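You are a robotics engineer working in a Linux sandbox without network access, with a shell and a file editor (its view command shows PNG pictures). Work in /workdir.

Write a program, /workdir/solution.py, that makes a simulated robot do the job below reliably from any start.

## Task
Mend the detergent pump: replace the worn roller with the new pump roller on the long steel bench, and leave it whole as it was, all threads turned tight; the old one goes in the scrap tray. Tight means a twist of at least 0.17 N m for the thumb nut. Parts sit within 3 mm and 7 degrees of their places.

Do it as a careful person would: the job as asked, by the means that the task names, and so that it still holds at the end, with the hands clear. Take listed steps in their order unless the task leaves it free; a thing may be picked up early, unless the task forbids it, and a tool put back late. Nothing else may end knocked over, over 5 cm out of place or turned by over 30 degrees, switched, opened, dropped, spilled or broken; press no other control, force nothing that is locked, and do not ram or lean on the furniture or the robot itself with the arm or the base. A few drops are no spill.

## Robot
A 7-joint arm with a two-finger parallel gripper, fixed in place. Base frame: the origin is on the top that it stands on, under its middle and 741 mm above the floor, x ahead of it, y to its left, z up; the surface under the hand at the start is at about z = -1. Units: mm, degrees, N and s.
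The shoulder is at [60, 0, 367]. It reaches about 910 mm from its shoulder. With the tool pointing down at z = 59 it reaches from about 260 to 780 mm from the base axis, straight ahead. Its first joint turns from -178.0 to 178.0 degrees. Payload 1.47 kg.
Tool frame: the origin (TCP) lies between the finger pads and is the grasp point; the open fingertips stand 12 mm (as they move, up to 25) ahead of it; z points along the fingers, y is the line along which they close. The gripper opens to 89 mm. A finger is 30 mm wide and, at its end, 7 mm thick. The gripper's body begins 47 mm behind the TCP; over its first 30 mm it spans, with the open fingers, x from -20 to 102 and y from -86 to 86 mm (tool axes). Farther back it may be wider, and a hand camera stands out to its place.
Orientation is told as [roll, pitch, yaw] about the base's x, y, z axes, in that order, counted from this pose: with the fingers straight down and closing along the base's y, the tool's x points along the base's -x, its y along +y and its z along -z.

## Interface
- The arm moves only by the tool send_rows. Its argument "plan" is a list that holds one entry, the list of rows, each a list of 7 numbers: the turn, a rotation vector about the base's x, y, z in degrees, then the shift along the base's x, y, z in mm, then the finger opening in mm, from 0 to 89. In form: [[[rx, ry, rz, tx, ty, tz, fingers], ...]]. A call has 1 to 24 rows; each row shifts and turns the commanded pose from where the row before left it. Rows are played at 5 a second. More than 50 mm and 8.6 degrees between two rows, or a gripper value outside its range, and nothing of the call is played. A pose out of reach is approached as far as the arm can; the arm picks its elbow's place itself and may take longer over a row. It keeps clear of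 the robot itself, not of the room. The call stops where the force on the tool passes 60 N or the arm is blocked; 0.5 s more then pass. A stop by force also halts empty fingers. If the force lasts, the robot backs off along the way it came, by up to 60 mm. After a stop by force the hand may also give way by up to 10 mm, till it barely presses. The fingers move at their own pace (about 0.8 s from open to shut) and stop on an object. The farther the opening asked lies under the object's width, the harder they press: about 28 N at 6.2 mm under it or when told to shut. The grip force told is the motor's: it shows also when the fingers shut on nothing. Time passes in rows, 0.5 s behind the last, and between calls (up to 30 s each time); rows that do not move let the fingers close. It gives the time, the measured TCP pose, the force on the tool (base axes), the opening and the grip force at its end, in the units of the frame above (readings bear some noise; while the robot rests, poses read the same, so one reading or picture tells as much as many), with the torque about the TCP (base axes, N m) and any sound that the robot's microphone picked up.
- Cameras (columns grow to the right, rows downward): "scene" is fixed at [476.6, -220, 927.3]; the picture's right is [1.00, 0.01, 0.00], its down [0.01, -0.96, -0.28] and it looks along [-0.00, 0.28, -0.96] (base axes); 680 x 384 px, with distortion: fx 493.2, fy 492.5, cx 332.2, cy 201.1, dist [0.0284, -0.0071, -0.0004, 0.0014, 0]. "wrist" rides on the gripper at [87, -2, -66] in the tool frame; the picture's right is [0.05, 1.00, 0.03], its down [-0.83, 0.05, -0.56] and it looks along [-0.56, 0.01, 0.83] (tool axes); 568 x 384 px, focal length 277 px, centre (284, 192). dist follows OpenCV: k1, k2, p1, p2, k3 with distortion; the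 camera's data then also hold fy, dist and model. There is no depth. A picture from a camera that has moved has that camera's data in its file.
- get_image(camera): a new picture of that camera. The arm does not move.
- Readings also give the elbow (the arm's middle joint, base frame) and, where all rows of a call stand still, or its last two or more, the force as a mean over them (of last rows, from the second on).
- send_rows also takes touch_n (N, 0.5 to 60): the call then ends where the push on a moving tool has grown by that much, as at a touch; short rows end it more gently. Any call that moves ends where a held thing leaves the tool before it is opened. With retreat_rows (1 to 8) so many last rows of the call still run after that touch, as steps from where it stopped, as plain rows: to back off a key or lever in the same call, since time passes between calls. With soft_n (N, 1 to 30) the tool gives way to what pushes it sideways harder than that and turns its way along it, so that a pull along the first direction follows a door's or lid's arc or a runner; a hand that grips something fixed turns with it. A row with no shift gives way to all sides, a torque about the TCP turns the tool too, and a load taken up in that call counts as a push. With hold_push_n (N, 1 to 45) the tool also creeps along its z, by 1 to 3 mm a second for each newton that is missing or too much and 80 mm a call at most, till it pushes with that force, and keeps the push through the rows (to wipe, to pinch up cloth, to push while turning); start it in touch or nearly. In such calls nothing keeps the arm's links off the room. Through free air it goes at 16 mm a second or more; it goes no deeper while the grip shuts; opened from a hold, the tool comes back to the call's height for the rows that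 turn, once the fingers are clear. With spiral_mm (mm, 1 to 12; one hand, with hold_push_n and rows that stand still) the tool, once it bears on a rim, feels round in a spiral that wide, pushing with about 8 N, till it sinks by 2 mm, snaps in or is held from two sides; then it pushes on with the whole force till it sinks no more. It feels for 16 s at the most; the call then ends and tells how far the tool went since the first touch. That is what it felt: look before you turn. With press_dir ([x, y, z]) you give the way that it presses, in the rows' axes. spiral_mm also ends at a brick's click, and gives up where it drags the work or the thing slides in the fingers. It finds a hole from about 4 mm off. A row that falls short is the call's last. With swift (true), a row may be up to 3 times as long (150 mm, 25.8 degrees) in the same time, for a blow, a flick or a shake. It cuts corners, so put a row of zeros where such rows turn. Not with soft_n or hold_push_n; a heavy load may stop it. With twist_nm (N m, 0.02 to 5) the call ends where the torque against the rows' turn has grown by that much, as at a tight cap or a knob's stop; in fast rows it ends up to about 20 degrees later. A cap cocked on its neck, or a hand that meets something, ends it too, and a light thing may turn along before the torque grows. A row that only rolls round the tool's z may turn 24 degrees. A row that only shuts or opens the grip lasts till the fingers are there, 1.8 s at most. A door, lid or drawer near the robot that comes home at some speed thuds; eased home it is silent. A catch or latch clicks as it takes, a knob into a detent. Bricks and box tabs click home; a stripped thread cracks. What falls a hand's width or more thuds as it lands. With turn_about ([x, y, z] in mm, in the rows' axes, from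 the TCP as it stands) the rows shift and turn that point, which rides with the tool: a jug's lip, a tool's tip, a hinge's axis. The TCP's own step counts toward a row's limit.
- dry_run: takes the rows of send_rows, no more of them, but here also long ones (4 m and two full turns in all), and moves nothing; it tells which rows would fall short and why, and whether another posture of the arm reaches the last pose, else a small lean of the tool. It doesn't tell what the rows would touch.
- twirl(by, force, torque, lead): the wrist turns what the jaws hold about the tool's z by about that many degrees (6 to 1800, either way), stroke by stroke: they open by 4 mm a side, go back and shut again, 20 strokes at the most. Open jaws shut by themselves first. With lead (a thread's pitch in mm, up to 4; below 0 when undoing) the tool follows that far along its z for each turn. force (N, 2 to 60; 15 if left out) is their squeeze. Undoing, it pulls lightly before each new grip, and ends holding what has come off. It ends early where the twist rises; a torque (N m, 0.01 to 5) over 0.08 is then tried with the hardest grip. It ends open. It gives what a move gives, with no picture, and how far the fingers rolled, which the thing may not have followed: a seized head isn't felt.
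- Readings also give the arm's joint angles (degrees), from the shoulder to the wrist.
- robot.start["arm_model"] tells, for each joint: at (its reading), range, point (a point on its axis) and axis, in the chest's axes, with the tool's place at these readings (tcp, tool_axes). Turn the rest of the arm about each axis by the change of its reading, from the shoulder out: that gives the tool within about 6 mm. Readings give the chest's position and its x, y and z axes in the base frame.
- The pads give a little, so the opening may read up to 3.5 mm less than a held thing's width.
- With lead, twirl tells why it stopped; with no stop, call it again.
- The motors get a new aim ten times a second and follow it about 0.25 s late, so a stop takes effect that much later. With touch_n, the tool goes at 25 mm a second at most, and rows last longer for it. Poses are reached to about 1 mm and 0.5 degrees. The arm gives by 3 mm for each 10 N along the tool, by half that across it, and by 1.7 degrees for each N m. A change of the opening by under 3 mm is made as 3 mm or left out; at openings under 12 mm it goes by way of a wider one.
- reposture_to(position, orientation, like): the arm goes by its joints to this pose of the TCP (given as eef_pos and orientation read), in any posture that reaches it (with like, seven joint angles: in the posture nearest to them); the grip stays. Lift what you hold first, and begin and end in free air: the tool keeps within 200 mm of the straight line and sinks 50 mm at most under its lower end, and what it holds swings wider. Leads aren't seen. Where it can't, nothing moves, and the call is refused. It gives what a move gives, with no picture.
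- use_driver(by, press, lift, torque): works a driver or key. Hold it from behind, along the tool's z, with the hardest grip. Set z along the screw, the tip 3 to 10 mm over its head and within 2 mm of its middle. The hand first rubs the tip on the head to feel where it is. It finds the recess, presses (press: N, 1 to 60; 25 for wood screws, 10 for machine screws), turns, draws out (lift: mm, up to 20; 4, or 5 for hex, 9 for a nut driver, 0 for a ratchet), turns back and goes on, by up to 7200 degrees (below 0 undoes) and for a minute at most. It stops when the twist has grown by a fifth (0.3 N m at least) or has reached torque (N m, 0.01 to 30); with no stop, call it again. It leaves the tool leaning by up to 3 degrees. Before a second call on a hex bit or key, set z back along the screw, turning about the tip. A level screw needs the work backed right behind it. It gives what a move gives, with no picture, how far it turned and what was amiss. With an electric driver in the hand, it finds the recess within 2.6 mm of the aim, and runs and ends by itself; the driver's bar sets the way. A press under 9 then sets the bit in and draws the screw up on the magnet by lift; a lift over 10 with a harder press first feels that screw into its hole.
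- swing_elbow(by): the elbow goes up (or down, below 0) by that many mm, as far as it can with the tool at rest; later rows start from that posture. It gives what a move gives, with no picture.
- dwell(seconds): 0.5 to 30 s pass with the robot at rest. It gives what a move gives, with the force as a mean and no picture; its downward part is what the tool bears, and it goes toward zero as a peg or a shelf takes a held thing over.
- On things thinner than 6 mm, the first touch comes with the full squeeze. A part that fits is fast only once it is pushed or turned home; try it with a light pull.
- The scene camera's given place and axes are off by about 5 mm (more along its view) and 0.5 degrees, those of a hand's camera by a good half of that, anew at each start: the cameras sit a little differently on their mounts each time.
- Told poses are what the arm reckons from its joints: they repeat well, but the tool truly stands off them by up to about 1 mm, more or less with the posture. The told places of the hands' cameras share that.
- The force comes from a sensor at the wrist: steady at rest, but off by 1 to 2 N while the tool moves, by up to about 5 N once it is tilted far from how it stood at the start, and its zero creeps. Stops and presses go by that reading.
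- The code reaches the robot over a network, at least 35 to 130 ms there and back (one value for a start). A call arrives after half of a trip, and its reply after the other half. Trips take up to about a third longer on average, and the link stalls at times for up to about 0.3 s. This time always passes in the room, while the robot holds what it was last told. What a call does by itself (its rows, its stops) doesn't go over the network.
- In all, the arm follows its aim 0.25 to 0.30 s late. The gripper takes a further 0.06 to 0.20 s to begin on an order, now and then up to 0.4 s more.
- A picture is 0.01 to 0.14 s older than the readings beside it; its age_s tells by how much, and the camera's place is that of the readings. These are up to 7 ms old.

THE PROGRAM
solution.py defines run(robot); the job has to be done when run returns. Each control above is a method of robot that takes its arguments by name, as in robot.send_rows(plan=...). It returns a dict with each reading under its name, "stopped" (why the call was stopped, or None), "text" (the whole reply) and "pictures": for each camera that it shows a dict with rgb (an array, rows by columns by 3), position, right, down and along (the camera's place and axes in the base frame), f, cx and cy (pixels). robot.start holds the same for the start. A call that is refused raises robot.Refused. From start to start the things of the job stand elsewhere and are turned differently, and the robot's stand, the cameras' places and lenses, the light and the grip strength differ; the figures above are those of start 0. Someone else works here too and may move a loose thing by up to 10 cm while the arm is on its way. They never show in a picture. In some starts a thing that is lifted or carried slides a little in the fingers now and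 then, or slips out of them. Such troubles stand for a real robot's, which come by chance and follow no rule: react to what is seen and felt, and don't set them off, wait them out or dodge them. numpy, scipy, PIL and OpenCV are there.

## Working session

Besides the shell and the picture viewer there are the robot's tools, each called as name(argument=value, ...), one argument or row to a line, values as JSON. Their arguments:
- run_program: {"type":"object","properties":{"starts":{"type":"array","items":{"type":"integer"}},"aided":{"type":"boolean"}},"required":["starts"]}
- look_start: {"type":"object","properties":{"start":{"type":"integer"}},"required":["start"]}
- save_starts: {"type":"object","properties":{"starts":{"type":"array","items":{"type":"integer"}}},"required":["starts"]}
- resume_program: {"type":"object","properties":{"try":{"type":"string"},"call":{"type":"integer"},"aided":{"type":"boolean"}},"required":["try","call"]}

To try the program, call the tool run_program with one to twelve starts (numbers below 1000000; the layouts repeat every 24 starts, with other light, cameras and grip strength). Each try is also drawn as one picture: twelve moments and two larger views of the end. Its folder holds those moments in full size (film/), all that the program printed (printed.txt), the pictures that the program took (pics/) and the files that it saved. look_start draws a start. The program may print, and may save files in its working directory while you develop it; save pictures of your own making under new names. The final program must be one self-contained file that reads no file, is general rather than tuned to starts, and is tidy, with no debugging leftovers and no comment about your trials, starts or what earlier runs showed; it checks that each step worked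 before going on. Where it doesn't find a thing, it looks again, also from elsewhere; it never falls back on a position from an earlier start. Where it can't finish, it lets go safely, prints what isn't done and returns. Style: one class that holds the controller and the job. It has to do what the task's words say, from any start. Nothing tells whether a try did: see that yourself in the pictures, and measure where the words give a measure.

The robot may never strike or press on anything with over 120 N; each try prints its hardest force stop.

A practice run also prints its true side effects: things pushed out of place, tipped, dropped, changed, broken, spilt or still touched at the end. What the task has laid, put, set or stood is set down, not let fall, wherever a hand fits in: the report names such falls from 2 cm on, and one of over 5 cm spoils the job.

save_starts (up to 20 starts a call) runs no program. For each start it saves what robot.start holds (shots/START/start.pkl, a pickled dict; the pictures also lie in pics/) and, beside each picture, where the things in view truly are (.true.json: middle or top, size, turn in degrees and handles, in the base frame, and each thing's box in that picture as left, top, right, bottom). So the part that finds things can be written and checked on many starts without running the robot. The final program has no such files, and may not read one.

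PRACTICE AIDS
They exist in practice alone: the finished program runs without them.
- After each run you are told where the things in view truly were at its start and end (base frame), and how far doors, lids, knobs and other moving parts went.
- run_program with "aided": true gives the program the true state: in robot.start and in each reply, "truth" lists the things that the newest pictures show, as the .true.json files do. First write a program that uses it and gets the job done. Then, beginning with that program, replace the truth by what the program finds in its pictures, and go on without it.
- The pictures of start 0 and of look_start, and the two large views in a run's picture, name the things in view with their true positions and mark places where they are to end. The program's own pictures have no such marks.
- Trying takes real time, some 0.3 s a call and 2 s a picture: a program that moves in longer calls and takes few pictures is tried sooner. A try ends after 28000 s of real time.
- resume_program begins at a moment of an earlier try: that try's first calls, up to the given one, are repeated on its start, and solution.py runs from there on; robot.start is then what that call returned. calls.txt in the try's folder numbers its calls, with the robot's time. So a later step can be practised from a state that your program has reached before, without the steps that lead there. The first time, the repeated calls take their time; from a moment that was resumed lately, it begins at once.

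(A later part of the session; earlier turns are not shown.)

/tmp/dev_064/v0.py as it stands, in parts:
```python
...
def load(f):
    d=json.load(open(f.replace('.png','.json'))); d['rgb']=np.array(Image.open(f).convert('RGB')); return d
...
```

run_program(
  starts=[144001,144006,144008,144009,144011,144012,144015,144016,144019,144020,144022,144023],
)

```text
start 144001: the program ran to its end; ended at 817 s after 530 calls; force stops 0; side effects: none; picture: runs/064_start144001/film.png
truly, at the start (base frame, mm): pump roller middle [451.0, 343.0, 52.0], turned 28.0 degrees; pump roller middle [485.0, 362.0, 52.0], turned 28.0 degrees; pump roller middle [640.0, 342.0, 7.0], turned 160.0 degrees; roller retainer middle [460.0, 368.0, 71.0], turned 28.0 degrees; pump cover middle [463.0, 362.0, 70.0], turned 28.0 degrees; thumb nut middle [412.0, 335.0, 97.0], turned -47.0 degrees; thumb nut middle [514.0, 390.0, 96.0], turned 28.0 degrees; worn roller middle [452.0, 382.0, 52.0], turned 28.0 degrees; scrap tray top [607.0, 445.0, 0.0], turned 23.0 degrees; carbon cartridge middle [477.0, 110.0, 109.0], turned 97.0 degrees; dish soap bottle middle [287.0, 208.0, 126.0], turned -95.0 degrees
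truly, at the end (base frame, mm): pump roller middle [451.0, 344.0, 52.0], turned 28.0 degrees; pump roller middle [485.0, 362.0, 52.0], turned 28.0 degrees; pump roller middle [452.0, 382.0, 52.0], turned -160.0 degrees; roller retainer middle [460.0, 368.0, 71.0], turned 28.0 degrees; pump cover middle [463.0, 363.0, 70.0], turned 28.0 degrees; thumb nut middle [412.0, 335.0, 96.0], turned -2.0 degrees; thumb nut middle [514.0, 390.0, 96.0], turned -6.0 degrees; worn roller middle [609.0, 447.0, 11.0], turned 39.0 degrees; scrap tray top [607.0, 445.0, 0.0], turned 23.0 degrees; detergent pump middle [468.0, 353.0, 45.0], turned 28.0 degrees; leaflet middle [426.0, 571.0, 129.0], turned 13.0 degrees; scrap tray middle [607.0, 445.0, 10.0], turned 23.0 degrees; carbon cartridge middle [477.0, 110.0, 109.0], turned 97.0 degrees; dish soap bottle middle [287.0, 208.0, 126.0], turned -95.0 degrees; pizza box left back ear middle [735.0, 406.0, -2.0], turned to 0.0 degrees (shut 90.0, open 0.0); pizza box left lid wing middle [719.0, 512.0, -2.0], turned to 0.0 degrees (shut 90.0, open 0.0)
truly, parts that move: pizza box left front ear turns from 90 (shut) to 0 (open) degrees: 0 at the start, 0 to 0 on the way, 0 at the end; pizza box left side turns from 90 (shut) to 0 (open) degrees: 0 at the start, 0 to 0 on the way, 0 at the end; pizza box left back ear turns from 90 (shut) to 0 (open) degrees: 0 at the start, 0 to 0 on the way, 0 at the end; pizza box left lid wing turns from 90 (shut) to 0 (open) degrees: 0 at the start, 0 to 0 on the way, 0 at the end; pizza box front wall turns from 90 (shut) to 0 (open) degrees: -0 at the start, -0 to -0 on the way, -0 at the end; pizza box lid turns from 90 (shut) to 0 (open) degrees: 0 at the start, 0 to 0 on the way, 0 at the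 end; pizza box back wall turns from 90 (shut) to 0 (open) degrees: -0 at the start, -0 to -0 on the way, -0 at the end

start 144006: the program ran to its end; ended at 713 s after 483 calls; force stops 0; side effects: none; picture: runs/064_start144006/film.png
truly, at the start (base frame, mm): pump roller middle [291.0, -369.0, 52.0], turned -83.0 degrees; pump roller middle [384.0, -244.0, 5.0], turned 171.0 degrees; pump roller middle [328.0, -385.0, 52.0], turned -83.0 degrees; roller retainer middle [311.0, -387.0, 72.0], turned -83.0 degrees; pump cover middle [305.0, -387.0, 71.0], turned -83.0 degrees; thumb nut middle [297.0, -327.0, 99.0], turned 74.0 degrees; thumb nut middle [312.0, -448.0, 100.0], turned 32.0 degrees; worn roller middle [295.0, -409.0, 52.0], turned -83.0 degrees; scrap tray top [399.0, -537.0, -2.0], turned -79.0 degrees; detergent pump middle [294.0, -389.0, 45.0], turned -83.0 degrees; scrap tray middle [399.0, -537.0, 8.0], turned -79.0 degrees; pizza box left side middle [249.0, -672.0, -5.0], turned to 0.0 degrees (shut 90.0, open 0.0); pizza box left front ear middle [142.0, -693.0, -5.0], turned to 0.0 degrees (shut 90.0, open 0.0)
truly, at the end (base frame, mm): pump roller middle [290.0, -369.0, 52.0], turned -83.0 degrees; pump roller middle [295.0, -409.0, 52.0], turned -179.0 degrees; pump roller middle [328.0, -385.0, 52.0], turned -83.0 degrees; roller retainer middle [310.0, -387.0, 72.0], turned -83.0 degrees; pump cover middle [304.0, -388.0, 71.0], turned -83.0 degrees; thumb nut middle [297.0, -327.0, 98.0], turned -85.0 degrees; thumb nut middle [311.0, -448.0, 98.0], turned 3.0 degrees; worn roller middle [399.0, -539.0, 9.0], turned -58.0 degrees; scrap tray top [399.0, -537.0, -2.0], turned -79.0 degrees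; detergent pump middle [294.0, -389.0, 45.0], turned -83.0 degrees; leaflet middle [533.0, -351.0, 126.0], turned -79.0 degrees; scrap tray middle [399.0, -537.0, 8.0], turned -79.0 degrees; pizza box left back ear middle [355.0, -652.0, -5.0], turned to 0.0 degrees (shut 90.0, open 0.0); pizza box left side middle [249.0, -672.0, -5.0], turned to 0.0 degrees (shut 90.0, open 0.0); pizza box left lid wing middle [461.0, -641.0, -5.0], turned to 0.0 degrees (shut 90.0, open 0.0); pivot pin middle [369.0, -138.0, 1.0], turned -169.0 degrees
truly, parts that move: pizza box left side turns from 90 (shut) to 0 (open) degrees: 0 at the start, 0 to 0 on the way, 0 at the end; pizza box left front ear turns from 90 (shut) to 0 (open) degrees: 0 at the start, 0 to 0 on the way, 0 at the end; pizza box left back ear turns from 90 (shut) to 0 (open) degrees: 0 at the start, 0 to 0 on the way, 0 at the end; pizza box left lid wing turns from 90 (shut) to 0 (open) degrees: 0 at the start, 0 to 0 on the way, 0 at the end; pizza box back wall turns from 90 (shut) to 0 (open) degrees: -0 at the start, -0 to -0 on the way, -0 at the end; pizza box lid turns from 90 (shut) to 0 (open) degrees: 0 at the start, 0 to 0 on the way, 0 at the end

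start 144008: the program ran to its end; ended at 817 s after 539 calls; force stops 0; side effects: none; picture: runs/064_start144008/film.png
truly, at the start (base frame, mm): pump roller middle [285.0, -291.0, 5.0], turned 54.0 degrees; pump roller middle [480.0, -339.0, 52.0], turned -61.0 degrees; pump roller middle [502.0, -304.0, 52.0], turned -61.0 degrees; roller retainer middle [486.0, -313.0, 73.0], turned -61.0 degrees; pump cover middle [481.0, -316.0, 72.0], turned -61.0 degrees; thumb nut middle [451.0, -262.0, 99.0], turned 178.0 degrees; thumb nut middle [510.0, -369.0, 99.0], turned -61.0 degrees; worn roller middle [461.0, -303.0, 52.0], turned -61.0 degrees; scrap tray top [632.0, -400.0, -3.0], turned 128.0 degrees; draw lever middle [419.0, 9.0, 25.0], turned -68.0 degrees; pivot pin middle [440.0, -57.0, 0.0], turned -144.0 degrees; draw lever middle [357.0, -60.0, 25.0], turned -70.0 degrees; leaflet middle [682.0, -174.0, 126.0], turned -54.0 degrees; draw lever middle [468.0, 85.0, 25.0], turned -32.0 degrees; ice cream tap middle [330.0, 160.0, 66.0], turned -49.0 degrees; detergent pump middle [471.0, -321.0, 45.0], turned -61.0 degrees
truly, at the end (base frame, mm): pump roller middle [461.0, -305.0, 52.0], turned 45.0 degrees; pump roller middle [481.0, -340.0, 52.0], turned -61.0 degrees; pump roller middle [502.0, -305.0, 52.0], turned -61.0 degrees; roller retainer middle [486.0, -314.0, 73.0], turned -61.0 degrees; pump cover middle [481.0, -317.0, 72.0], turned -61.0 degrees; thumb nut middle [451.0, -263.0, 99.0], turned -80.0 degrees; thumb nut middle [511.0, -370.0, 99.0], turned -51.0 degrees; worn roller middle [632.0, -403.0, 9.0], turned -56.0 degrees; scrap tray top [632.0, -400.0, -3.0], turned 128.0 degrees; detergent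 pump middle [472.0, -322.0, 45.0], turned -61.0 degrees; scrap tray middle [632.0, -400.0, 7.0], turned 128.0 degrees; leaflet middle [682.0, -174.0, 126.0], turned -54.0 degrees; pizza box left back ear middle [648.0, -528.0, -5.0], turned to 0.0 degrees (shut 90.0, open 0.0); pizza box left side middle [562.0, -591.0, -5.0], turned to 0.0 degrees (shut 90.0, open 0.0); pizza box left lid wing middle [739.0, -472.0, -5.0], turned to 0.0 degrees (shut 90.0, open 0.0); pizza box left front ear middle [474.0, -656.0, -5.0], turned to 0.0 degrees (shut 90.0, open 0.0)
truly, parts that move: pizza box left back ear turns from 90 (shut) to 0 (open) degrees: 0 at the start, 0 to 0 on the way, 0 at the end; pizza box left side turns from 90 (shut) to 0 (open) degrees: 0 at the start, 0 to 0 on the way, 0 at the end; pizza box left front ear turns from 90 (shut) to 0 (open) degrees: 0 at the start, 0 to 0 on the way, 0 at the end; pizza box left lid wing turns from 90 (shut) to 0 (open) degrees: 0 at the start, 0 to 0 on the way, 0 at the end; pizza box front wall turns from 90 (shut) to 0 (open) degrees: -0 at the start, -0 to -0 on the way, -0 at the end; pizza box lid turns from 90 (shut) to 0 (open) degrees: 0 at the start, 0 to 0 on the way, 0 at the end; pizza box back wall turns from 90 (shut) to 0 (open) degrees: -0 at the start, -0 to -0 on the way, -0 at the end

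start 144009: the program ran to its end; ended at 24 s after 19 calls; force stops 0; side effects: none; picture: runs/064_start144009/film.png
truly, at the start (base frame, mm): pump roller middle [112.0, 618.0, 58.0], turned 56.0 degrees; pump roller middle [61.0, 716.0, 11.0], turned 156.0 degrees; pump roller middle [93.0, 655.0, 58.0], turned 56.0 degrees; roller retainer middle [108.0, 645.0, 79.0], turned 56.0 degrees; pump cover middle [113.0, 642.0, 78.0], turned 56.0 degrees; thumb nut middle [79.0, 590.0, 105.0], turned 56.0 degrees; thumb nut middle [147.0, 693.0, 107.0], turned 169.0 degrees; worn roller middle [135.0, 652.0, 58.0], turned 57.0 degrees; scrap tray top [234.0, 766.0, 3.0], turned 69.0 degrees; leaflet middle [-421.0, 450.0, 131.0], turned 59.0 degrees; ice cream tap middle [-234.0, 319.0, 68.0], turned 79.0 degrees; draw lever middle [-213.0, 500.0, 31.0], turned 54.0 degrees; draw lever middle [-139.0, 468.0, 31.0], turned 68.0 degrees; pivot pin middle [-90.0, 495.0, 5.0], turned -31.0 degrees; draw lever middle [-40.0, 396.0, 31.0], turned 55.0 degrees; leaflet middle [-69.0, 763.0, 131.0], turned 59.0 degrees
truly, at the end (base frame, mm): pump roller middle [112.0, 618.0, 58.0], turned 56.0 degrees; pump roller middle [61.0, 716.0, 11.0], turned 156.0 degrees; pump roller middle [93.0, 655.0, 58.0], turned 56.0 degrees; roller retainer middle [108.0, 645.0, 79.0], turned 56.0 degrees; pump cover middle [113.0, 642.0, 78.0], turned 56.0 degrees; thumb nut middle [79.0, 590.0, 105.0], turned 56.0 degrees; thumb nut middle [147.0, 693.0, 107.0], turned 169.0 degrees; worn roller middle [135.0, 652.0, 58.0], turned 57.0 degrees; scrap tray top [234.0, 766.0, 3.0], turned 69.0 degrees; leaflet middle [-421.0, 450.0, 131.0], turned 59.0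 degrees; ice cream tap middle [-234.0, 319.0, 68.0], turned 79.0 degrees; draw lever middle [-213.0, 500.0, 31.0], turned 54.0 degrees; draw lever middle [-139.0, 468.0, 31.0], turned 68.0 degrees; pivot pin middle [-90.0, 495.0, 5.0], turned -31.0 degrees; draw lever middle [-40.0, 396.0, 31.0], turned 55.0 degrees; leaflet middle [-69.0, 763.0, 131.0], turned 59.0 degrees
Stopped, as the arm was blocked. Not done: find the pump, take off the first thumb nut, take off the second thumb nut, take off the cover, take off the retainer, find the worn roller, put the worn roller in the scrap tray, fit the new roller, refit the retainer, refit the cover, fasten the second thumb nut, fasten the first thumb nut.
The hand is not clear, as the arm was blocked.

start 144011: the program ran to its end; ended at 816 s after 538 calls; force stops 0; side effects: none; picture: runs/064_start144011/film.png
truly, at the start (base frame, mm): pump roller middle [259.0, 375.0, 50.0], turned 48.0 degrees; pump roller middle [351.0, 316.0, 5.0], turned -171.0 degrees; pump roller middle [247.0, 412.0, 50.0], turned 48.0 degrees; roller retainer middle [259.0, 401.0, 69.0], turned 48.0 degrees; pump cover middle [264.0, 397.0, 69.0], turned 48.0 degrees; thumb nut middle [224.0, 354.0, 96.0], turned -59.0 degrees; thumb nut middle [303.0, 441.0, 96.0], turned 88.0 degrees; worn roller middle [285.0, 404.0, 50.0], turned 48.0 degrees; scrap tray top [399.0, 496.0, -2.0], turned 45.0 degrees; detergent pump middle [271.0, 390.0, 43.0], turned 48.0 degrees; soda crystals tub middle [316.0, 160.0, 49.0], turned -98.0 degrees; leaflet middle [154.0, 606.0, 126.0], turned 34.0 degrees; pivot pin middle [25.0, 365.0, 0.0], turned -60.0 degrees; scrap tray middle [399.0, 496.0, 8.0], turned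 45.0 degrees; draw lever middle [-39.0, 337.0, 26.0], turned 60.0 degrees; draw lever middle [-18.0, 266.0, 26.0], turned 12.0 degrees
truly, at the end (base frame, mm): pump roller middle [259.0, 375.0, 50.0], turned 48.0 degrees; pump roller middle [285.0, 403.0, 50.0], turned -82.0 degrees; pump roller middle [247.0, 412.0, 50.0], turned 48.0 degrees; roller retainer middle [260.0, 400.0, 69.0], turned 48.0 degrees; pump cover middle [264.0, 397.0, 69.0], turned 47.0 degrees; thumb nut middle [224.0, 354.0, 94.0], turned 90.0 degrees; thumb nut middle [303.0, 440.0, 94.0], turned -16.0 degrees; worn roller middle [400.0, 495.0, 9.0], turned 46.0 degrees; scrap tray top [400.0, 496.0, -2.0], turned 45.0 degrees; detergent pump middle [271.0, 390.0, 43.0], turned 48.0 degrees; leaflet middle [154.0, 606.0, 126.0], turned 34.0 degrees; scrap tray middle [400.0, 496.0, 8.0], turned 45.0 degrees; soda crystals tub middle [316.0, 160.0, 49.0], turned -98.0 degrees; tumbler middle [528.0, 300.0, 40.0], turned -15.0 degrees; pizza box left back ear middle [501.0, 563.0, -5.0], turned to 0.0 degrees (shut 90.0, open 0.0); pizza box left lid wing middle [449.0, 656.0, -5.0], turned to 0.0 degrees (shut 90.0, open 0.0)
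truly, parts that move: pizza box left back ear turns from 90 (shut) to 0 (open) degrees: 0 at the start, 0 to 0 on the way, 0 at the end; pizza box left side turns from 90 (shut) to 0 (open) degrees: 0 at the start, 0 to 0 on the way, 0 at the end; pizza box left front ear turns from 90 (shut) to 0 (open) degrees: 0 at the start, 0 to 0 on the way, 0 at the end; pizza box left lid wing turns from 90 (shut) to 0 (open) degrees: 0 at the start, 0 to 0 on the way, 0 at the end; pizza box lid turns from 90 (shut) to 0 (open) degrees: 0 at the start, 0 to 0 on the way, 0 at the end; pizza box back wall turns from 90 (shut) to 0 (open) degrees: -0 at the start, -0 to -0 on the way, -0 at the end

start 144012: the program ran to its end; ended at 775 s after 512 calls; force stops 0; side effects: none; picture: runs/064_start144012/film.png
truly, at the start (base frame, mm): pump roller middle [491.0, 298.0, 50.0], turned 14.0 degrees; pump roller middle [479.0, 190.0, 3.0], turned -138.0 degrees; pump roller middle [503.0, 338.0, 50.0], turned 14.0 degrees; roller retainer middle [507.0, 320.0, 70.0], turned 14.0 degrees; pump cover middle [508.0, 315.0, 69.0], turned 14.0 degrees; thumb nut middle [449.0, 300.0, 97.0], turned 14.0 degrees; thumb nut middle [568.0, 329.0, 98.0], turned -134.0 degrees; worn roller middle [531.0, 308.0, 50.0], turned 14.0 degrees; scrap tray top [656.0, 350.0, -5.0], turned 15.0 degrees; detergent pump middle [511.0, 304.0, 43.0], turned 14.0 degrees; leaflet middle [478.0, 524.0, 124.0], turned 8.0 degrees; pivot pin middle [256.0, 373.0, -3.0], turned -82.0 degrees; draw lever middle [205.0, 311.0, 23.0], turned 18.0 degrees; scrap tray middle [656.0, 350.0, 5.0], turned 15.0 degrees; draw lever middle [176.0, 399.0, 23.0], turned 33.0 degrees
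truly, at the end (base frame, mm): pump roller middle [492.0, 298.0, 50.0], turned 14.0 degrees; pump roller middle [532.0, 308.0, 50.0], turned -91.0 degrees; pump roller middle [503.0, 337.0, 50.0], turned 14.0 degrees; roller retainer middle [507.0, 320.0, 70.0], turned 14.0 degrees; pump cover middle [509.0, 314.0, 69.0], turned 14.0 degrees; thumb nut middle [449.0, 299.0, 97.0], turned 28.0 degrees; thumb nut middle [568.0, 329.0, 97.0], turned 83.0 degrees; worn roller middle [657.0, 350.0, 7.0], turned 30.0 degrees; scrap tray top [656.0, 350.0, -5.0], turned 15.0 degrees; detergent pump middle [511.0, 303.0, 43.0], turned 14.0 degrees; leaflet middle [478.0, 524.0, 124.0], turned 8.0 degrees; scrap tray middle [656.0, 350.0, 5.0], turned 15.0 degrees; pizza box left back ear middle [768.0, 329.0, -8.0], turned to 0.0 degrees (shut 90.0, open 0.0); pizza box left lid wing middle [763.0, 436.0, -8.0], turned to 0.0 degrees (shut 90.0, open 0.0); pizza box left side middle [782.0, 223.0, -8.0], turned to 0.0 degrees (shut 90.0, open 0.0); tumbler middle [635.0, 60.0, 37.0], turned -120.0 degrees
truly, parts that move: pizza box left back ear turns from 90 (shut) to 0 (open) degrees: 0 at the start, 0 to 0 on the way, 0 at the end; pizza box left lid wing turns from 90 (shut) to 0 (open) degrees: 0 at the start, 0 to 0 on the way, 0 at the end; pizza box left side turns from 90 (shut) to 0 (open) degrees: 0 at the start, 0 to 0 on the way, 0 at the end; pizza box left front ear turns from 90 (shut) to 0 (open) degrees: 0 at the start, 0 to 0 on the way, 0 at the end; pizza box back wall turns from 90 (shut) to 0 (open) degrees: -0 at the start, -0 to -0 on the way, -0 at the end; pizza box lid turns from 90 (shut) to 0 (open) degrees: 0 at the start, 0 to 0 on the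 way, 0 at the end

start 144015: the program ran to its end; ended at 1142 s after 655 calls; force stops 0; side effects: none; picture: runs/064_start144015/film.png
truly, at the start (base frame, mm): pump roller middle [261.0, 471.0, 50.0], turned 29.0 degrees; pump roller middle [249.0, 357.0, 6.0], turned -150.0 degrees; pump roller middle [261.0, 510.0, 50.0], turned 29.0 degrees; roller retainer middle [269.0, 495.0, 69.0], turned 29.0 degrees; pump cover middle [272.0, 490.0, 68.0], turned 29.0 degrees; thumb nut middle [222.0, 462.0, 94.0], turned 29.0 degrees; thumb nut middle [322.0, 518.0, 94.0], turned -114.0 degrees; worn roller middle [294.0, 490.0, 50.0], turned 29.0 degrees; scrap tray top [366.0, 632.0, -1.0], turned -121.0 degrees; ice cream tap middle [-144.0, 296.0, 66.0], turned 52.0 degrees; draw lever middle [-18.0, 385.0, 27.0], turned 42.0 degrees; draw lever middle [33.0, 341.0, 27.0], turned 44.0 degrees; draw lever middle [-94.0, 439.0, 27.0], turned 85.0 degrees; pivot pin middle [18.0, 425.0, 1.0], turned -45.0 degrees; drip tray middle [-47.0, 180.0, 5.0], turned 50.0 degrees; leaflet middle [-295.0, 471.0, 127.0], turned 42.0 degrees
truly, at the end (base frame, mm): pump roller middle [259.0, 468.0, 50.0], turned 30.0 degrees; pump roller middle [293.0, 486.0, 50.0], turned -166.0 degrees; pump roller middle [259.0, 506.0, 50.0], turned 29.0 degrees; roller retainer middle [267.0, 492.0, 69.0], turned 30.0 degrees; pump cover middle [270.0, 487.0, 68.0], turned 29.0 degrees; thumb nut middle [220.0, 458.0, 94.0], turned -19.0 degrees; thumb nut middle [320.0, 515.0, 94.0], turned -119.0 degrees; worn roller middle [368.0, 634.0, 10.0], turned 54.0 degrees; scrap tray top [366.0, 633.0, -1.0], turned -121.0 degrees; detergent pump middle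 [275.0, 478.0, 43.0], turned 30.0 degrees; carbon cartridge middle [511.0, 391.0, 108.0], turned -37.0 degrees; leaflet middle [134.0, 665.0, 127.0], turned 42.0 degrees; scrap tray middle [366.0, 633.0, 9.0], turned -121.0 degrees; sediment cartridge middle [462.0, 283.0, 108.0], turned 164.0 degrees; pizza box left back ear middle [484.0, 666.0, -4.0], turned to 0.0 degrees (shut 90.0, open 0.0); pizza box left side middle [555.0, 585.0, -4.0], turned to 0.0 degrees (shut 90.0, open 0.0)
truly, parts that move: pizza box left back ear turns from 90 (shut) to 0 (open) degrees: 0 at the start, 0 to 0 on the way, 0 at the end; pizza box left side turns from 90 (shut) to 0 (open) degrees: 0 at the start, 0 to 0 on the way, 0 at the end; pizza box left front ear turns from 90 (shut) to 0 (open) degrees: 0 at the start, 0 to 0 on the way, 0 at the end; pizza box left lid wing turns from 90 (shut) to 0 (open) degrees: 0 at the start, 0 to 0 on the way, 0 at the end; pizza box front wall turns from 90 (shut) to 0 (open) degrees: -0 at the start, -0 to -0 on the way, -0 at the end; pizza box wall top turns from 90 (shut) to 0 (open) degrees: 0 at the start, 0 to 0 on the way, 0 at the end; pizza box inner wall turns from 90 (shut) to 0 (open) degrees: 0 at the start, 0 to 0 on the way, 0 at the end; pizza box lid turns from 90 (shut) to 0 (open) degrees: 0 at the start, 0 to 0 on the way, 0 at the end

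start 144016: the program ran to its end; ended at 807 s after 519 calls; force stops 0; side effects: none; picture: runs/064_start144016/film.png
truly, at the start (base frame, mm): pump roller middle [283.0, 358.0, 8.0], turned -64.0 degrees; pump roller middle [416.0, 296.0, 55.0], turned 4.0 degrees; pump roller middle [393.0, 330.0, 55.0], turned 4.0 degrees; roller retainer middle [394.0, 313.0, 76.0], turned 4.0 degrees; pump cover middle [395.0, 307.0, 75.0], turned 4.0 degrees; thumb nut middle [333.0, 302.0, 104.0], turned -132.0 degrees; thumb nut middle [456.0, 311.0, 102.0], turned 4.0 degrees; worn roller middle [375.0, 293.0, 55.0], turned 4.0 degrees; scrap tray top [560.0, 251.0, 0.0], turned 90.0 degrees; draw lever middle [50.0, 445.0, 28.0], turned 32.0 degrees; leaflet middle [-96.0, 578.0, 128.0], turned 9.0 degrees; draw lever middle [69.0, 354.0, 28.0], turned 19.0 degrees; ice cream tap middle [-73.0, 340.0, 62.0], turned 17.0 degrees; draw lever middle [90.0, 292.0, 28.0], turned -1.0 degrees; leaflet middle [370.0, 507.0, 128.0], turned 9.0 degrees; pivot pin middle [151.0, 352.0, 2.0], turned -81.0 degrees
truly, at the end (base frame, mm): pump roller middle [373.0, 290.0, 55.0], turned -83.0 degrees; pump roller middle [414.0, 293.0, 55.0], turned 5.0 degrees; pump roller middle [391.0, 327.0, 55.0], turned 5.0 degrees; roller retainer middle [392.0, 309.0, 76.0], turned 5.0 degrees; pump cover middle [392.0, 303.0, 75.0], turned 5.0 degrees; thumb nut middle [331.0, 298.0, 102.0], turned -128.0 degrees; thumb nut middle [454.0, 309.0, 102.0], turned 83.0 degrees; worn roller middle [560.0, 251.0, 12.0], turned 86.0 degrees; scrap tray top [560.0, 252.0, 0.0], turned 90.0 degrees; detergent pump middle [394.0, 292.0, 48.0], turned 5.0 degrees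; leaflet middle [370.0, 507.0, 128.0], turned 9.0 degrees; scrap tray middle [560.0, 252.0, 10.0], turned 90.0 degrees; pizza box left back ear middle [664.0, 317.0, -3.0], turned to 0.0 degrees (shut 90.0, open 0.0); pizza box left lid wing middle [657.0, 423.0, -3.0], turned to 0.0 degrees (shut 90.0, open 0.0); pizza box left side middle [679.0, 210.0, -3.0], turned to 0.0 degrees (shut 90.0, open 0.0); pivot pin middle [151.0, 352.0, 2.0], turned -81.0 degrees
truly, parts that move: pizza box left back ear turns from 90 (shut) to 0 (open) degrees: 0 at the start, 0 to 0 on the way, 0 at the end; pizza box left lid wing turns from 90 (shut) to 0 (open) degrees: 0 at the start, 0 to 0 on the way, 0 at the end; pizza box left side turns from 90 (shut) to 0 (open) degrees: 0 at the start, 0 to 0 on the way, 0 at the end; pizza box left front ear turns from 90 (shut) to 0 (open) degrees: 0 at the start, 0 to 0 on the way, 0 at the end; pizza box lid turns from 90 (shut) to 0 (open) degrees: 0 at the start, 0 to 0 on the way, 0 at the end; pizza box back wall turns from 90 (shut) to 0 (open) degrees: -0 at the start, -0 to -0 on the way, -0 at the end

start 144019: the program ran to its end; ended at 792 s after 532 calls; force stops 0; side effects: none; picture: runs/064_start144019/film.png
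truly, at the start (base frame, mm): pump roller middle [342.0, 436.0, 5.0], turned -164.0 degrees; pump roller middle [295.0, 562.0, 52.0], turned 52.0 degrees; pump roller middle [255.0, 568.0, 52.0], turned 52.0 degrees; roller retainer middle [269.0, 557.0, 72.0], turned 52.0 degrees; pump cover middle [273.0, 554.0, 71.0], turned 52.0 degrees; thumb nut middle [236.0, 506.0, 99.0], turned -62.0 degrees; thumb nut middle [311.0, 601.0, 99.0], turned -123.0 degrees; worn roller middle [270.0, 530.0, 52.0], turned 52.0 degrees; scrap tray top [369.0, 684.0, -3.0], turned -67.0 degrees; leaflet middle [147.0, 712.0, 126.0], turned 40.0 degrees; detergent pump middle [282.0, 547.0, 44.0], turned 52.0 degrees; pivot pin middle [42.0, 465.0, 0.0], turned -50.0 degrees; draw lever middle [35.0, 383.0, 25.0], turned 60.0 degrees; scrap tray middle [369.0, 684.0, 7.0], turned -67.0 degrees; sanitiser bottle middle [509.0, 421.0, 128.0], turned 78.0 degrees; ice cream tap middle [-154.0, 330.0, 63.0], turned 45.0 degrees
truly, at the end (base frame, mm): pump roller middle [271.0, 530.0, 52.0], turned -64.0 degrees; pump roller middle [296.0, 562.0, 52.0], turned 52.0 degrees; pump roller middle [255.0, 567.0, 52.0], turned 52.0 degrees; roller retainer middle [269.0, 556.0, 72.0], turned 52.0 degrees; pump cover middle [274.0, 553.0, 71.0], turned 52.0 degrees; thumb nut middle [236.0, 505.0, 98.0], turned 73.0 degrees; thumb nut middle [311.0, 601.0, 98.0], turned 125.0 degrees; worn roller middle [367.0, 694.0, 9.0], turned 103.0 degrees; scrap tray top [369.0, 685.0, -3.0], turned -67.0 degrees; leaflet middle [147.0, 712.0, 126.0], turned 40.0 degrees; detergent pump middle [282.0, 546.0, 44.0], turned 52.0 degrees; scrap tray middle [369.0, 685.0, 7.0], turned -67.0 degrees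; sanitiser bottle middle [509.0, 421.0, 128.0], turned 78.0 degrees; pizza box left back ear middle [497.0, 705.0, -5.0], turned to 0.0 degrees (shut 90.0, open 0.0); pizza box left lid wing middle [435.0, 792.0, -5.0], turned to 0.0 degrees (shut 90.0, open 0.0); pizza box left side middle [567.0, 623.0, -5.0], turned to 0.0 degrees (shut 90.0, open 0.0)
truly, parts that move: pizza box left back ear turns from 90 (shut) to 0 (open) degrees: 0 at the start, 0 to 0 on the way, 0 at the end; pizza box left side turns from 90 (shut) to 0 (open) degrees: 0 at the start, 0 to 0 on the way, 0 at the end; pizza box left front ear turns from 90 (shut) to 0 (open) degrees: 0 at the start, 0 to 0 on the way, 0 at the end; pizza box left lid wing turns from 90 (shut) to 0 (open) degrees: 0 at the start, 0 to 0 on the way, 0 at the end; pizza box lid turns from 90 (shut) to 0 (open) degrees: 0 at the start, 0 to 0 on the way, 0 at the end

start 144020: the program ran to its end; ended at 759 s after 489 calls; force stops 0; side effects: none; picture: runs/064_start144020/film.png
truly, at the start (base frame, mm): pump roller middle [242.0, 221.0, 51.0], turned 14.0 degrees; pump roller middle [412.0, 357.0, 6.0], turned 123.0 degrees; pump roller middle [253.0, 258.0, 51.0], turned 15.0 degrees; roller retainer middle [257.0, 242.0, 70.0], turned 15.0 degrees; pump cover middle [258.0, 237.0, 69.0], turned 15.0 degrees; thumb nut middle [202.0, 222.0, 96.0], turned 162.0 degrees; thumb nut middle [314.0, 251.0, 95.0], turned 15.0 degrees; worn roller middle [280.0, 231.0, 51.0], turned 15.0 degrees; scrap tray top [426.0, 187.0, -1.0], turned 28.0 degrees; detergent pump middle [261.0, 227.0, 44.0], turned 15.0 degrees; scrap tray middle [426.0, 187.0, 9.0], turned 28.0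 degrees; leaflet middle [235.0, 475.0, 127.0], turned 11.0 degrees; carbon cartridge middle [483.0, 26.0, 108.0], turned 118.0 degrees; pizza box left back ear middle [537.0, 297.0, -4.0], turned to 0.0 degrees (shut 90.0, open 0.0); pizza box left side middle [557.0, 192.0, -4.0], turned to 0.0 degrees (shut 90.0, open 0.0); pizza box left lid wing middle [525.0, 404.0, -4.0], turned to 0.0 degrees (shut 90.0, open 0.0)
truly, at the end (base frame, mm): pump roller middle [242.0, 221.0, 51.0], turned 16.0 degrees; pump roller middle [279.0, 231.0, 51.0], turned 153.0 degrees; pump roller middle [252.0, 258.0, 51.0], turned 15.0 degrees; roller retainer middle [257.0, 242.0, 70.0], turned 15.0 degrees; pump cover middle [258.0, 237.0, 69.0], turned 15.0 degrees; thumb nut middle [202.0, 222.0, 95.0], turned -79.0 degrees; thumb nut middle [314.0, 251.0, 95.0], turned -79.0 degrees; worn roller middle [426.0, 186.0, 10.0], turned 27.0 degrees; scrap tray top [426.0, 187.0, -1.0], turned 28.0 degrees; detergent pump middle [261.0, 226.0, 44.0], turned 15.0 degrees; leaflet middle [235.0, 475.0, 127.0], turned 11.0 degrees; scrap tray middle [426.0, 187.0, 9.0], turned 28.0 degrees; carbon cartridge middle [483.0, 26.0, 108.0], turned 118.0 degrees; pivot pin middle [48.0, 289.0, 2.0], turned -44.0 degrees; pizza box left back ear middle [537.0, 297.0, -4.0], turned to 0.0 degrees (shut 90.0, open 0.0); tumbler middle [307.0, -17.0, 41.0], turned -98.0 degrees
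truly, parts that move: pizza box left back ear turns from 90 (shut) to 0 (open) degrees: 0 at the start, 0 to 0 on the way, 0 at the end; pizza box left side turns from 90 (shut) to 0 (open) degrees: 0 at the start, 0 to 0 on the way, 0 at the end; pizza box left lid wing turns from 90 (shut) to 0 (open) degrees: 0 at the start, 0 to 0 on the way, 0 at the end; pizza box left front ear turns from 90 (shut) to 0 (open) degrees: 0 at the start, 0 to 0 on the way, 0 at the end; pizza box back wall turns from 90 (shut) to 0 (open) degrees: -0 at the start, -0 to -0 on the way, -0 at the end; pizza box lid turns from 90 (shut) to 0 (open) degrees: 0 at the start, 0 to 0 on the way, 0 at the end

start 144022: the program ran to its end; ended at 834 s after 524 calls; force stops 0; side effects: none; picture: runs/064_start144022/film.png
truly, at the start (base frame, mm): pump roller middle [235.0, -510.0, 57.0], turned -82.0 degrees; pump roller middle [348.0, -666.0, 11.0], turned -32.0 degrees; pump roller middle [273.0, -525.0, 57.0], turned -82.0 degrees; roller retainer middle [256.0, -527.0, 77.0], turned -82.0 degrees; pump cover middle [250.0, -528.0, 76.0], turned -82.0 degrees; thumb nut middle [241.0, -469.0, 103.0], turned 121.0 degrees; thumb nut middle [258.0, -587.0, 102.0], turned -82.0 degrees; worn roller middle [241.0, -550.0, 57.0], turned -82.0 degrees; scrap tray top [260.0, -667.0, 3.0], turned -91.0 degrees; detergent pump middle [239.0, -530.0, 50.0], turned -82.0 degrees
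truly, at the end (base frame, mm): pump roller middle [235.0, -510.0, 57.0], turned -82.0 degrees; pump roller middle [241.0, -549.0, 57.0], turned 79.0 degrees; pump roller middle [272.0, -525.0, 57.0], turned -82.0 degrees; roller retainer middle [256.0, -527.0, 77.0], turned -82.0 degrees; pump cover middle [250.0, -528.0, 76.0], turned -82.0 degrees; thumb nut middle [241.0, -469.0, 102.0], turned -172.0 degrees; thumb nut middle [258.0, -587.0, 102.0], turned -126.0 degrees; worn roller middle [260.0, -667.0, 15.0], turned -74.0 degrees; scrap tray top [260.0, -667.0, 3.0], turned -91.0 degrees; detergent pump middle [239.0, -529.0, 50.0], turned -82.0 degrees; scrap tray middle [260.0, -667.0, 13.0], turned -91.0 degrees; leaflet middle [481.0, -493.0, 132.0], turned -84.0 degrees; pizza box left back ear middle [280.0, -779.0, 1.0], turned to 0.0 degrees (shut 90.0, open 0.0); pizza box left side middle [173.0, -791.0, 1.0], turned to 0.0 degrees (shut 90.0, open 0.0); pizza box left lid wing middle [387.0, -776.0, 1.0], turned to 0.0 degrees (shut 90.0, open 0.0); pizza box left front ear middle [65.0, -804.0, 1.0], turned to 0.0 degrees (shut 90.0, open 0.0)
truly, parts that move: pizza box left back ear turns from 90 (shut) to 0 (open) degrees: 0 at the start, 0 to 0 on the way, 0 at the end; pizza box left side turns from 90 (shut) to 0 (open) degrees: 0 at the start, 0 to 0 on the way, 0 at the end; pizza box left lid wing turns from 90 (shut) to 0 (open) degrees: 0 at the start, 0 to 0 on the way, 0 at the end; pizza box left front ear turns from 90 (shut) to 0 (open) degrees: 0 at the start, 0 to 0 on the way, 0 at the end; pizza box front wall turns from 90 (shut) to 0 (open) degrees: -0 at the start, -0 to -0 on the way, -0 at the end; pizza box back wall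 turns from 90 (shut) to 0 (open) degrees: -0 at the start, -0 to -0 on the way, -0 at the end; pizza box lid turns from 90 (shut) to 0 (open) degrees: 0 at the start, 0 to 0 on the way, 0 at the end

start 144023: the program ran to its end; ended at 814 s after 527 calls; force stops 0; side effects: none; picture: runs/064_start144023/film.png
truly, at the start (base frame, mm): pump roller middle [531.0, 87.0, 51.0], turned -4.0 degrees; pump roller middle [572.0, 84.0, 51.0], turned -4.0 degrees; pump roller middle [582.0, -115.0, 4.0], turned -132.0 degrees; roller retainer middle [553.0, 103.0, 71.0], turned -4.0 degrees; pump cover middle [552.0, 97.0, 70.0], turned -4.0 degrees; thumb nut middle [492.0, 101.0, 97.0], turned -4.0 degrees; thumb nut middle [613.0, 93.0, 98.0], turned 160.0 degrees; worn roller middle [554.0, 120.0, 51.0], turned -4.0 degrees; scrap tray top [708.0, 40.0, -4.0], turned 64.0 degrees; leaflet middle [215.0, 535.0, 125.0], turned -14.0 degrees; draw lever middle [340.0, 337.0, 24.0], turned -38.0 degrees; ice cream tap middle [154.0, 286.0, 60.0], turned -14.0 degrees; draw lever middle [314.0, 269.0, 24.0], turned -5.0 degrees; draw lever middle [293.0, 183.0, 24.0], turned -20.0 degrees; pivot pin middle [357.0, 232.0, -1.0], turned -104.0 degrees; leaflet middle [618.0, 292.0, 125.0], turned -14.0 degrees
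truly, at the end (base frame, mm): pump roller middle [529.0, 89.0, 51.0], turned -7.0 degrees; pump roller middle [569.0, 83.0, 51.0], turned -8.0 degrees; pump roller middle [554.0, 121.0, 51.0], turned -167.0 degrees; roller retainer middle [551.0, 103.0, 71.0], turned -8.0 degrees; pump cover middle [550.0, 98.0, 70.0], turned -8.0 degrees; thumb nut middle [490.0, 106.0, 97.0], turned -83.0 degrees; thumb nut middle [610.0, 90.0, 97.0], turned -36.0 degrees; worn roller middle [708.0, 39.0, 8.0], turned 43.0 degrees; scrap tray top [708.0, 40.0, -4.0], turned 64.0 degrees; detergent pump middle [549.0, 87.0, 43.0], turned -8.0 degrees; leaflet middle [618.0, 292.0, 125.0], turned -14.0 degrees; scrap tray middle [708.0, 40.0, 6.0], turned 64.0 degrees; pizza box left back ear middle [818.0, 4.0, -6.0], turned to 0.0 degrees (shut 90.0, open 0.0); pizza box left lid wing middle [852.0, 106.0, -6.0], turned to 0.0 degrees (shut 90.0, open 0.0); pizza box left side middle [792.0, -100.0, -6.0], turned to 0.0 degrees (shut 90.0, open 0.0); pivot pin middle [357.0, 232.0, -1.0], turned -104.0 degrees
truly, parts that move: pizza box left back ear turns from 90 (shut) to 0 (open) degrees: 0 at the start, 0 to 0 on the way, 0 at the end; pizza box left side turns from 90 (shut) to 0 (open) degrees: 0 at the start, 0 to 0 on the way, 0 at the end; pizza box left front ear turns from 90 (shut) to 0 (open) degrees: 0 at the start, 0 to 0 on the way, 0 at the end; pizza box left lid wing turns from 90 (shut) to 0 (open) degrees: 0 at the start, 0 to 0 on the way, 0 at the end; pizza box back wall turns from 90 (shut) to 0 (open) degrees: -0 at the start, -0 to -0 on the way, -0 at the end; pizza box lid turns from 90 (shut) to 0 (open) degrees: 0 at the start, 0 to 0 on the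 way, 0 at the end; pizza box front wall turns from 90 (shut) to 0 (open) degrees: -0 at the start, -0 to -0 on the way, -0 at the end; pizza box wall top turns from 90 (shut) to 0 (open) degrees: 0 at the start, 0 to 0 on the way, 0 at the end
```

View /workdir/runs/064_start144009/film.png

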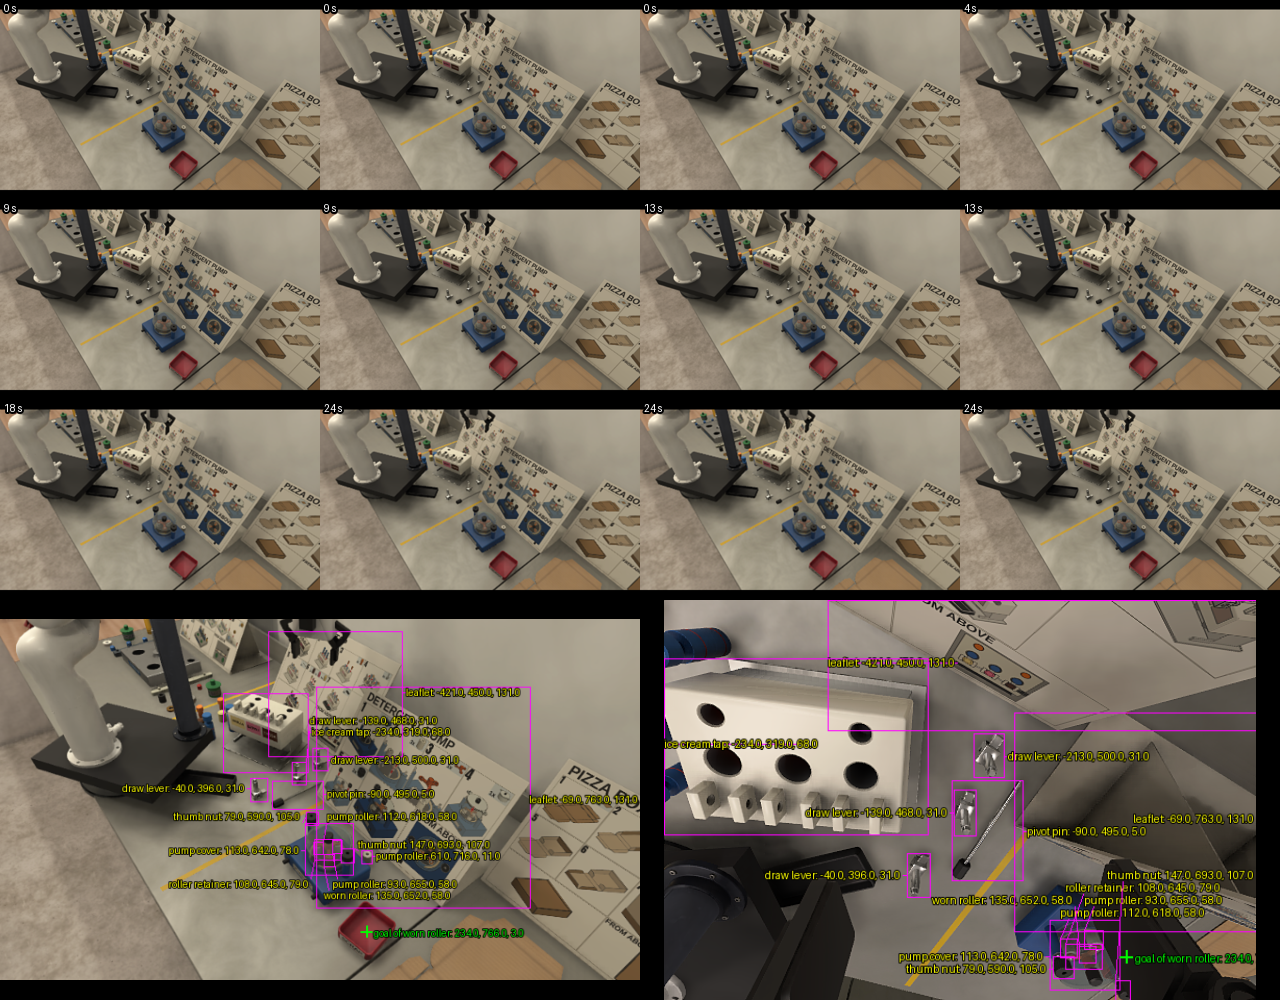

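```bash
cd /workdir && cat runs/064_start144009/calls.txt | tr '\n' ';'; ls runs/064_start144009/pics; for f in runs/064_start144009/pics/*wrist.json; do python3 -c "import json,sys; print('$f'[-15:], json.load(open('$f'))['position'])"; done; grep -n "def within_reach" -A14 solution.py; grep -n "def azimuth" -A4 solution.py; grep -n "def reaches" -B12 -A10 solution.py
```

```text
1 0.1 s get_image;2 3.2 s send_rows;3 4.2 s send_rows;4 4.3 s get_image;5 7.5 s send_rows;6 8.5 s send_rows;7 8.6 s get_image;8 11.6 s send_rows;9 12.6 s send_rows;10 12.7 s get_image;11 16.0 s send_rows;12 17.0 s send_rows;13 17.8 s send_rows;14 18.8 s send_rows;15 19.7 s send_rows;16 20.7 s send_rows;17 21.6 s send_rows;18 22.6 s send_rows;19 23.5 s send_rows;000_scene.json
000_scene.png
000_wrist.json
000_wrist.png
001_scene.json
001_scene.png
004_scene.json
004_scene.png
007_scene.json
007_scene.png
010_scene.json
010_scene.png
/000_wrist.json [-358.8, 460.0, 348.2]
96:def within_reach(place):
97-    """The nearest place at that height where the arm can easily hold the tool upright."""
98-    farthest = np.sqrt(WRIST_SPAN ** 2 - (place[2] + WRIST_BEHIND - SHOULDER[2]) ** 2) + WRIST_INWARD
99-    radius = np.clip(apart(place, SHOULDER), NEAREST, farthest)
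100-    swing = np.clip(azimuth(place), -WIDEST_SWING, WIDEST_SWING)
101-    return SHOULDER + rz(swing) @ [radius, 0, place[2] - SHOULDER[2]]
102-
103-
104-def wrist_places(places, heading, lean):
105-    fingers = tool_axes(heading, lean)[:, 2]
106-    flange = places - WRIST_BEHIND * fingers - SHOULDER
107-    return SHOULDER + flange - WRIST_INWARD * unit(flange - np.multiply.outer(flange @ fingers, fingers))
108-
109-
110-def wrist_discs(places, heading, lean):
92:def azimuth(place):
93-    return bearing(place - SHOULDER)
94-
95-
96-def within_reach(place):
105-    fingers = tool_axes(heading, lean)[:, 2]
106-    flange = places - WRIST_BEHIND * fingers - SHOULDER
107-    return SHOULDER + flange - WRIST_INWARD * unit(flange - np.multiply.outer(flange @ fingers, fingers))
108-
109-
110-def wrist_discs(places, heading, lean):
111-    """The underside of the wrist and the forearm for each place of the TCP, as the middles of level discs."""
112-    inward = unit((SHOULDER - places) * [1, 1, 0])
113-    frame = np.stack([inward, np.cross(UP, inward), np.broadcast_to(UP, inward.shape)], 1)
114-    return wrist_places(places, heading, lean)[:, None] + np.array(WRIST_DISCS) @ frame
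115-
116-
117:def reaches(places, heading, lean, stretch=1.0):
118-    """Whether the arm can come down to these poses, neither overstretched nor folded against itself."""
119-    wrist = wrist_places(places, heading, lean) - SHOULDER
120-    folded = np.linalg.norm(wrist[..., :2], axis=-1) < WRIST_FOLDED + np.clip(1.5 * lean, 0, 40)
121-    return ~folded & (np.linalg.norm(wrist, axis=-1) <= WRIST_SPAN + stretch)
122-
123-
124-def make_view(picture, fix=None):
125-    """A picture with its camera and the channels in which edges are sought."""
126-    rgb = cv2.GaussianBlur(np.asarray(picture["rgb"], np.float32), (0, 0), 0.6)
127-    axes = np.array([picture["right"], picture["down"], picture["along"]], float)
```

save_starts(
  starts=[144009],
)

```text
shots/144009: start.pkl, pics/000_scene.true.json, pics/000_wrist.true.json
```

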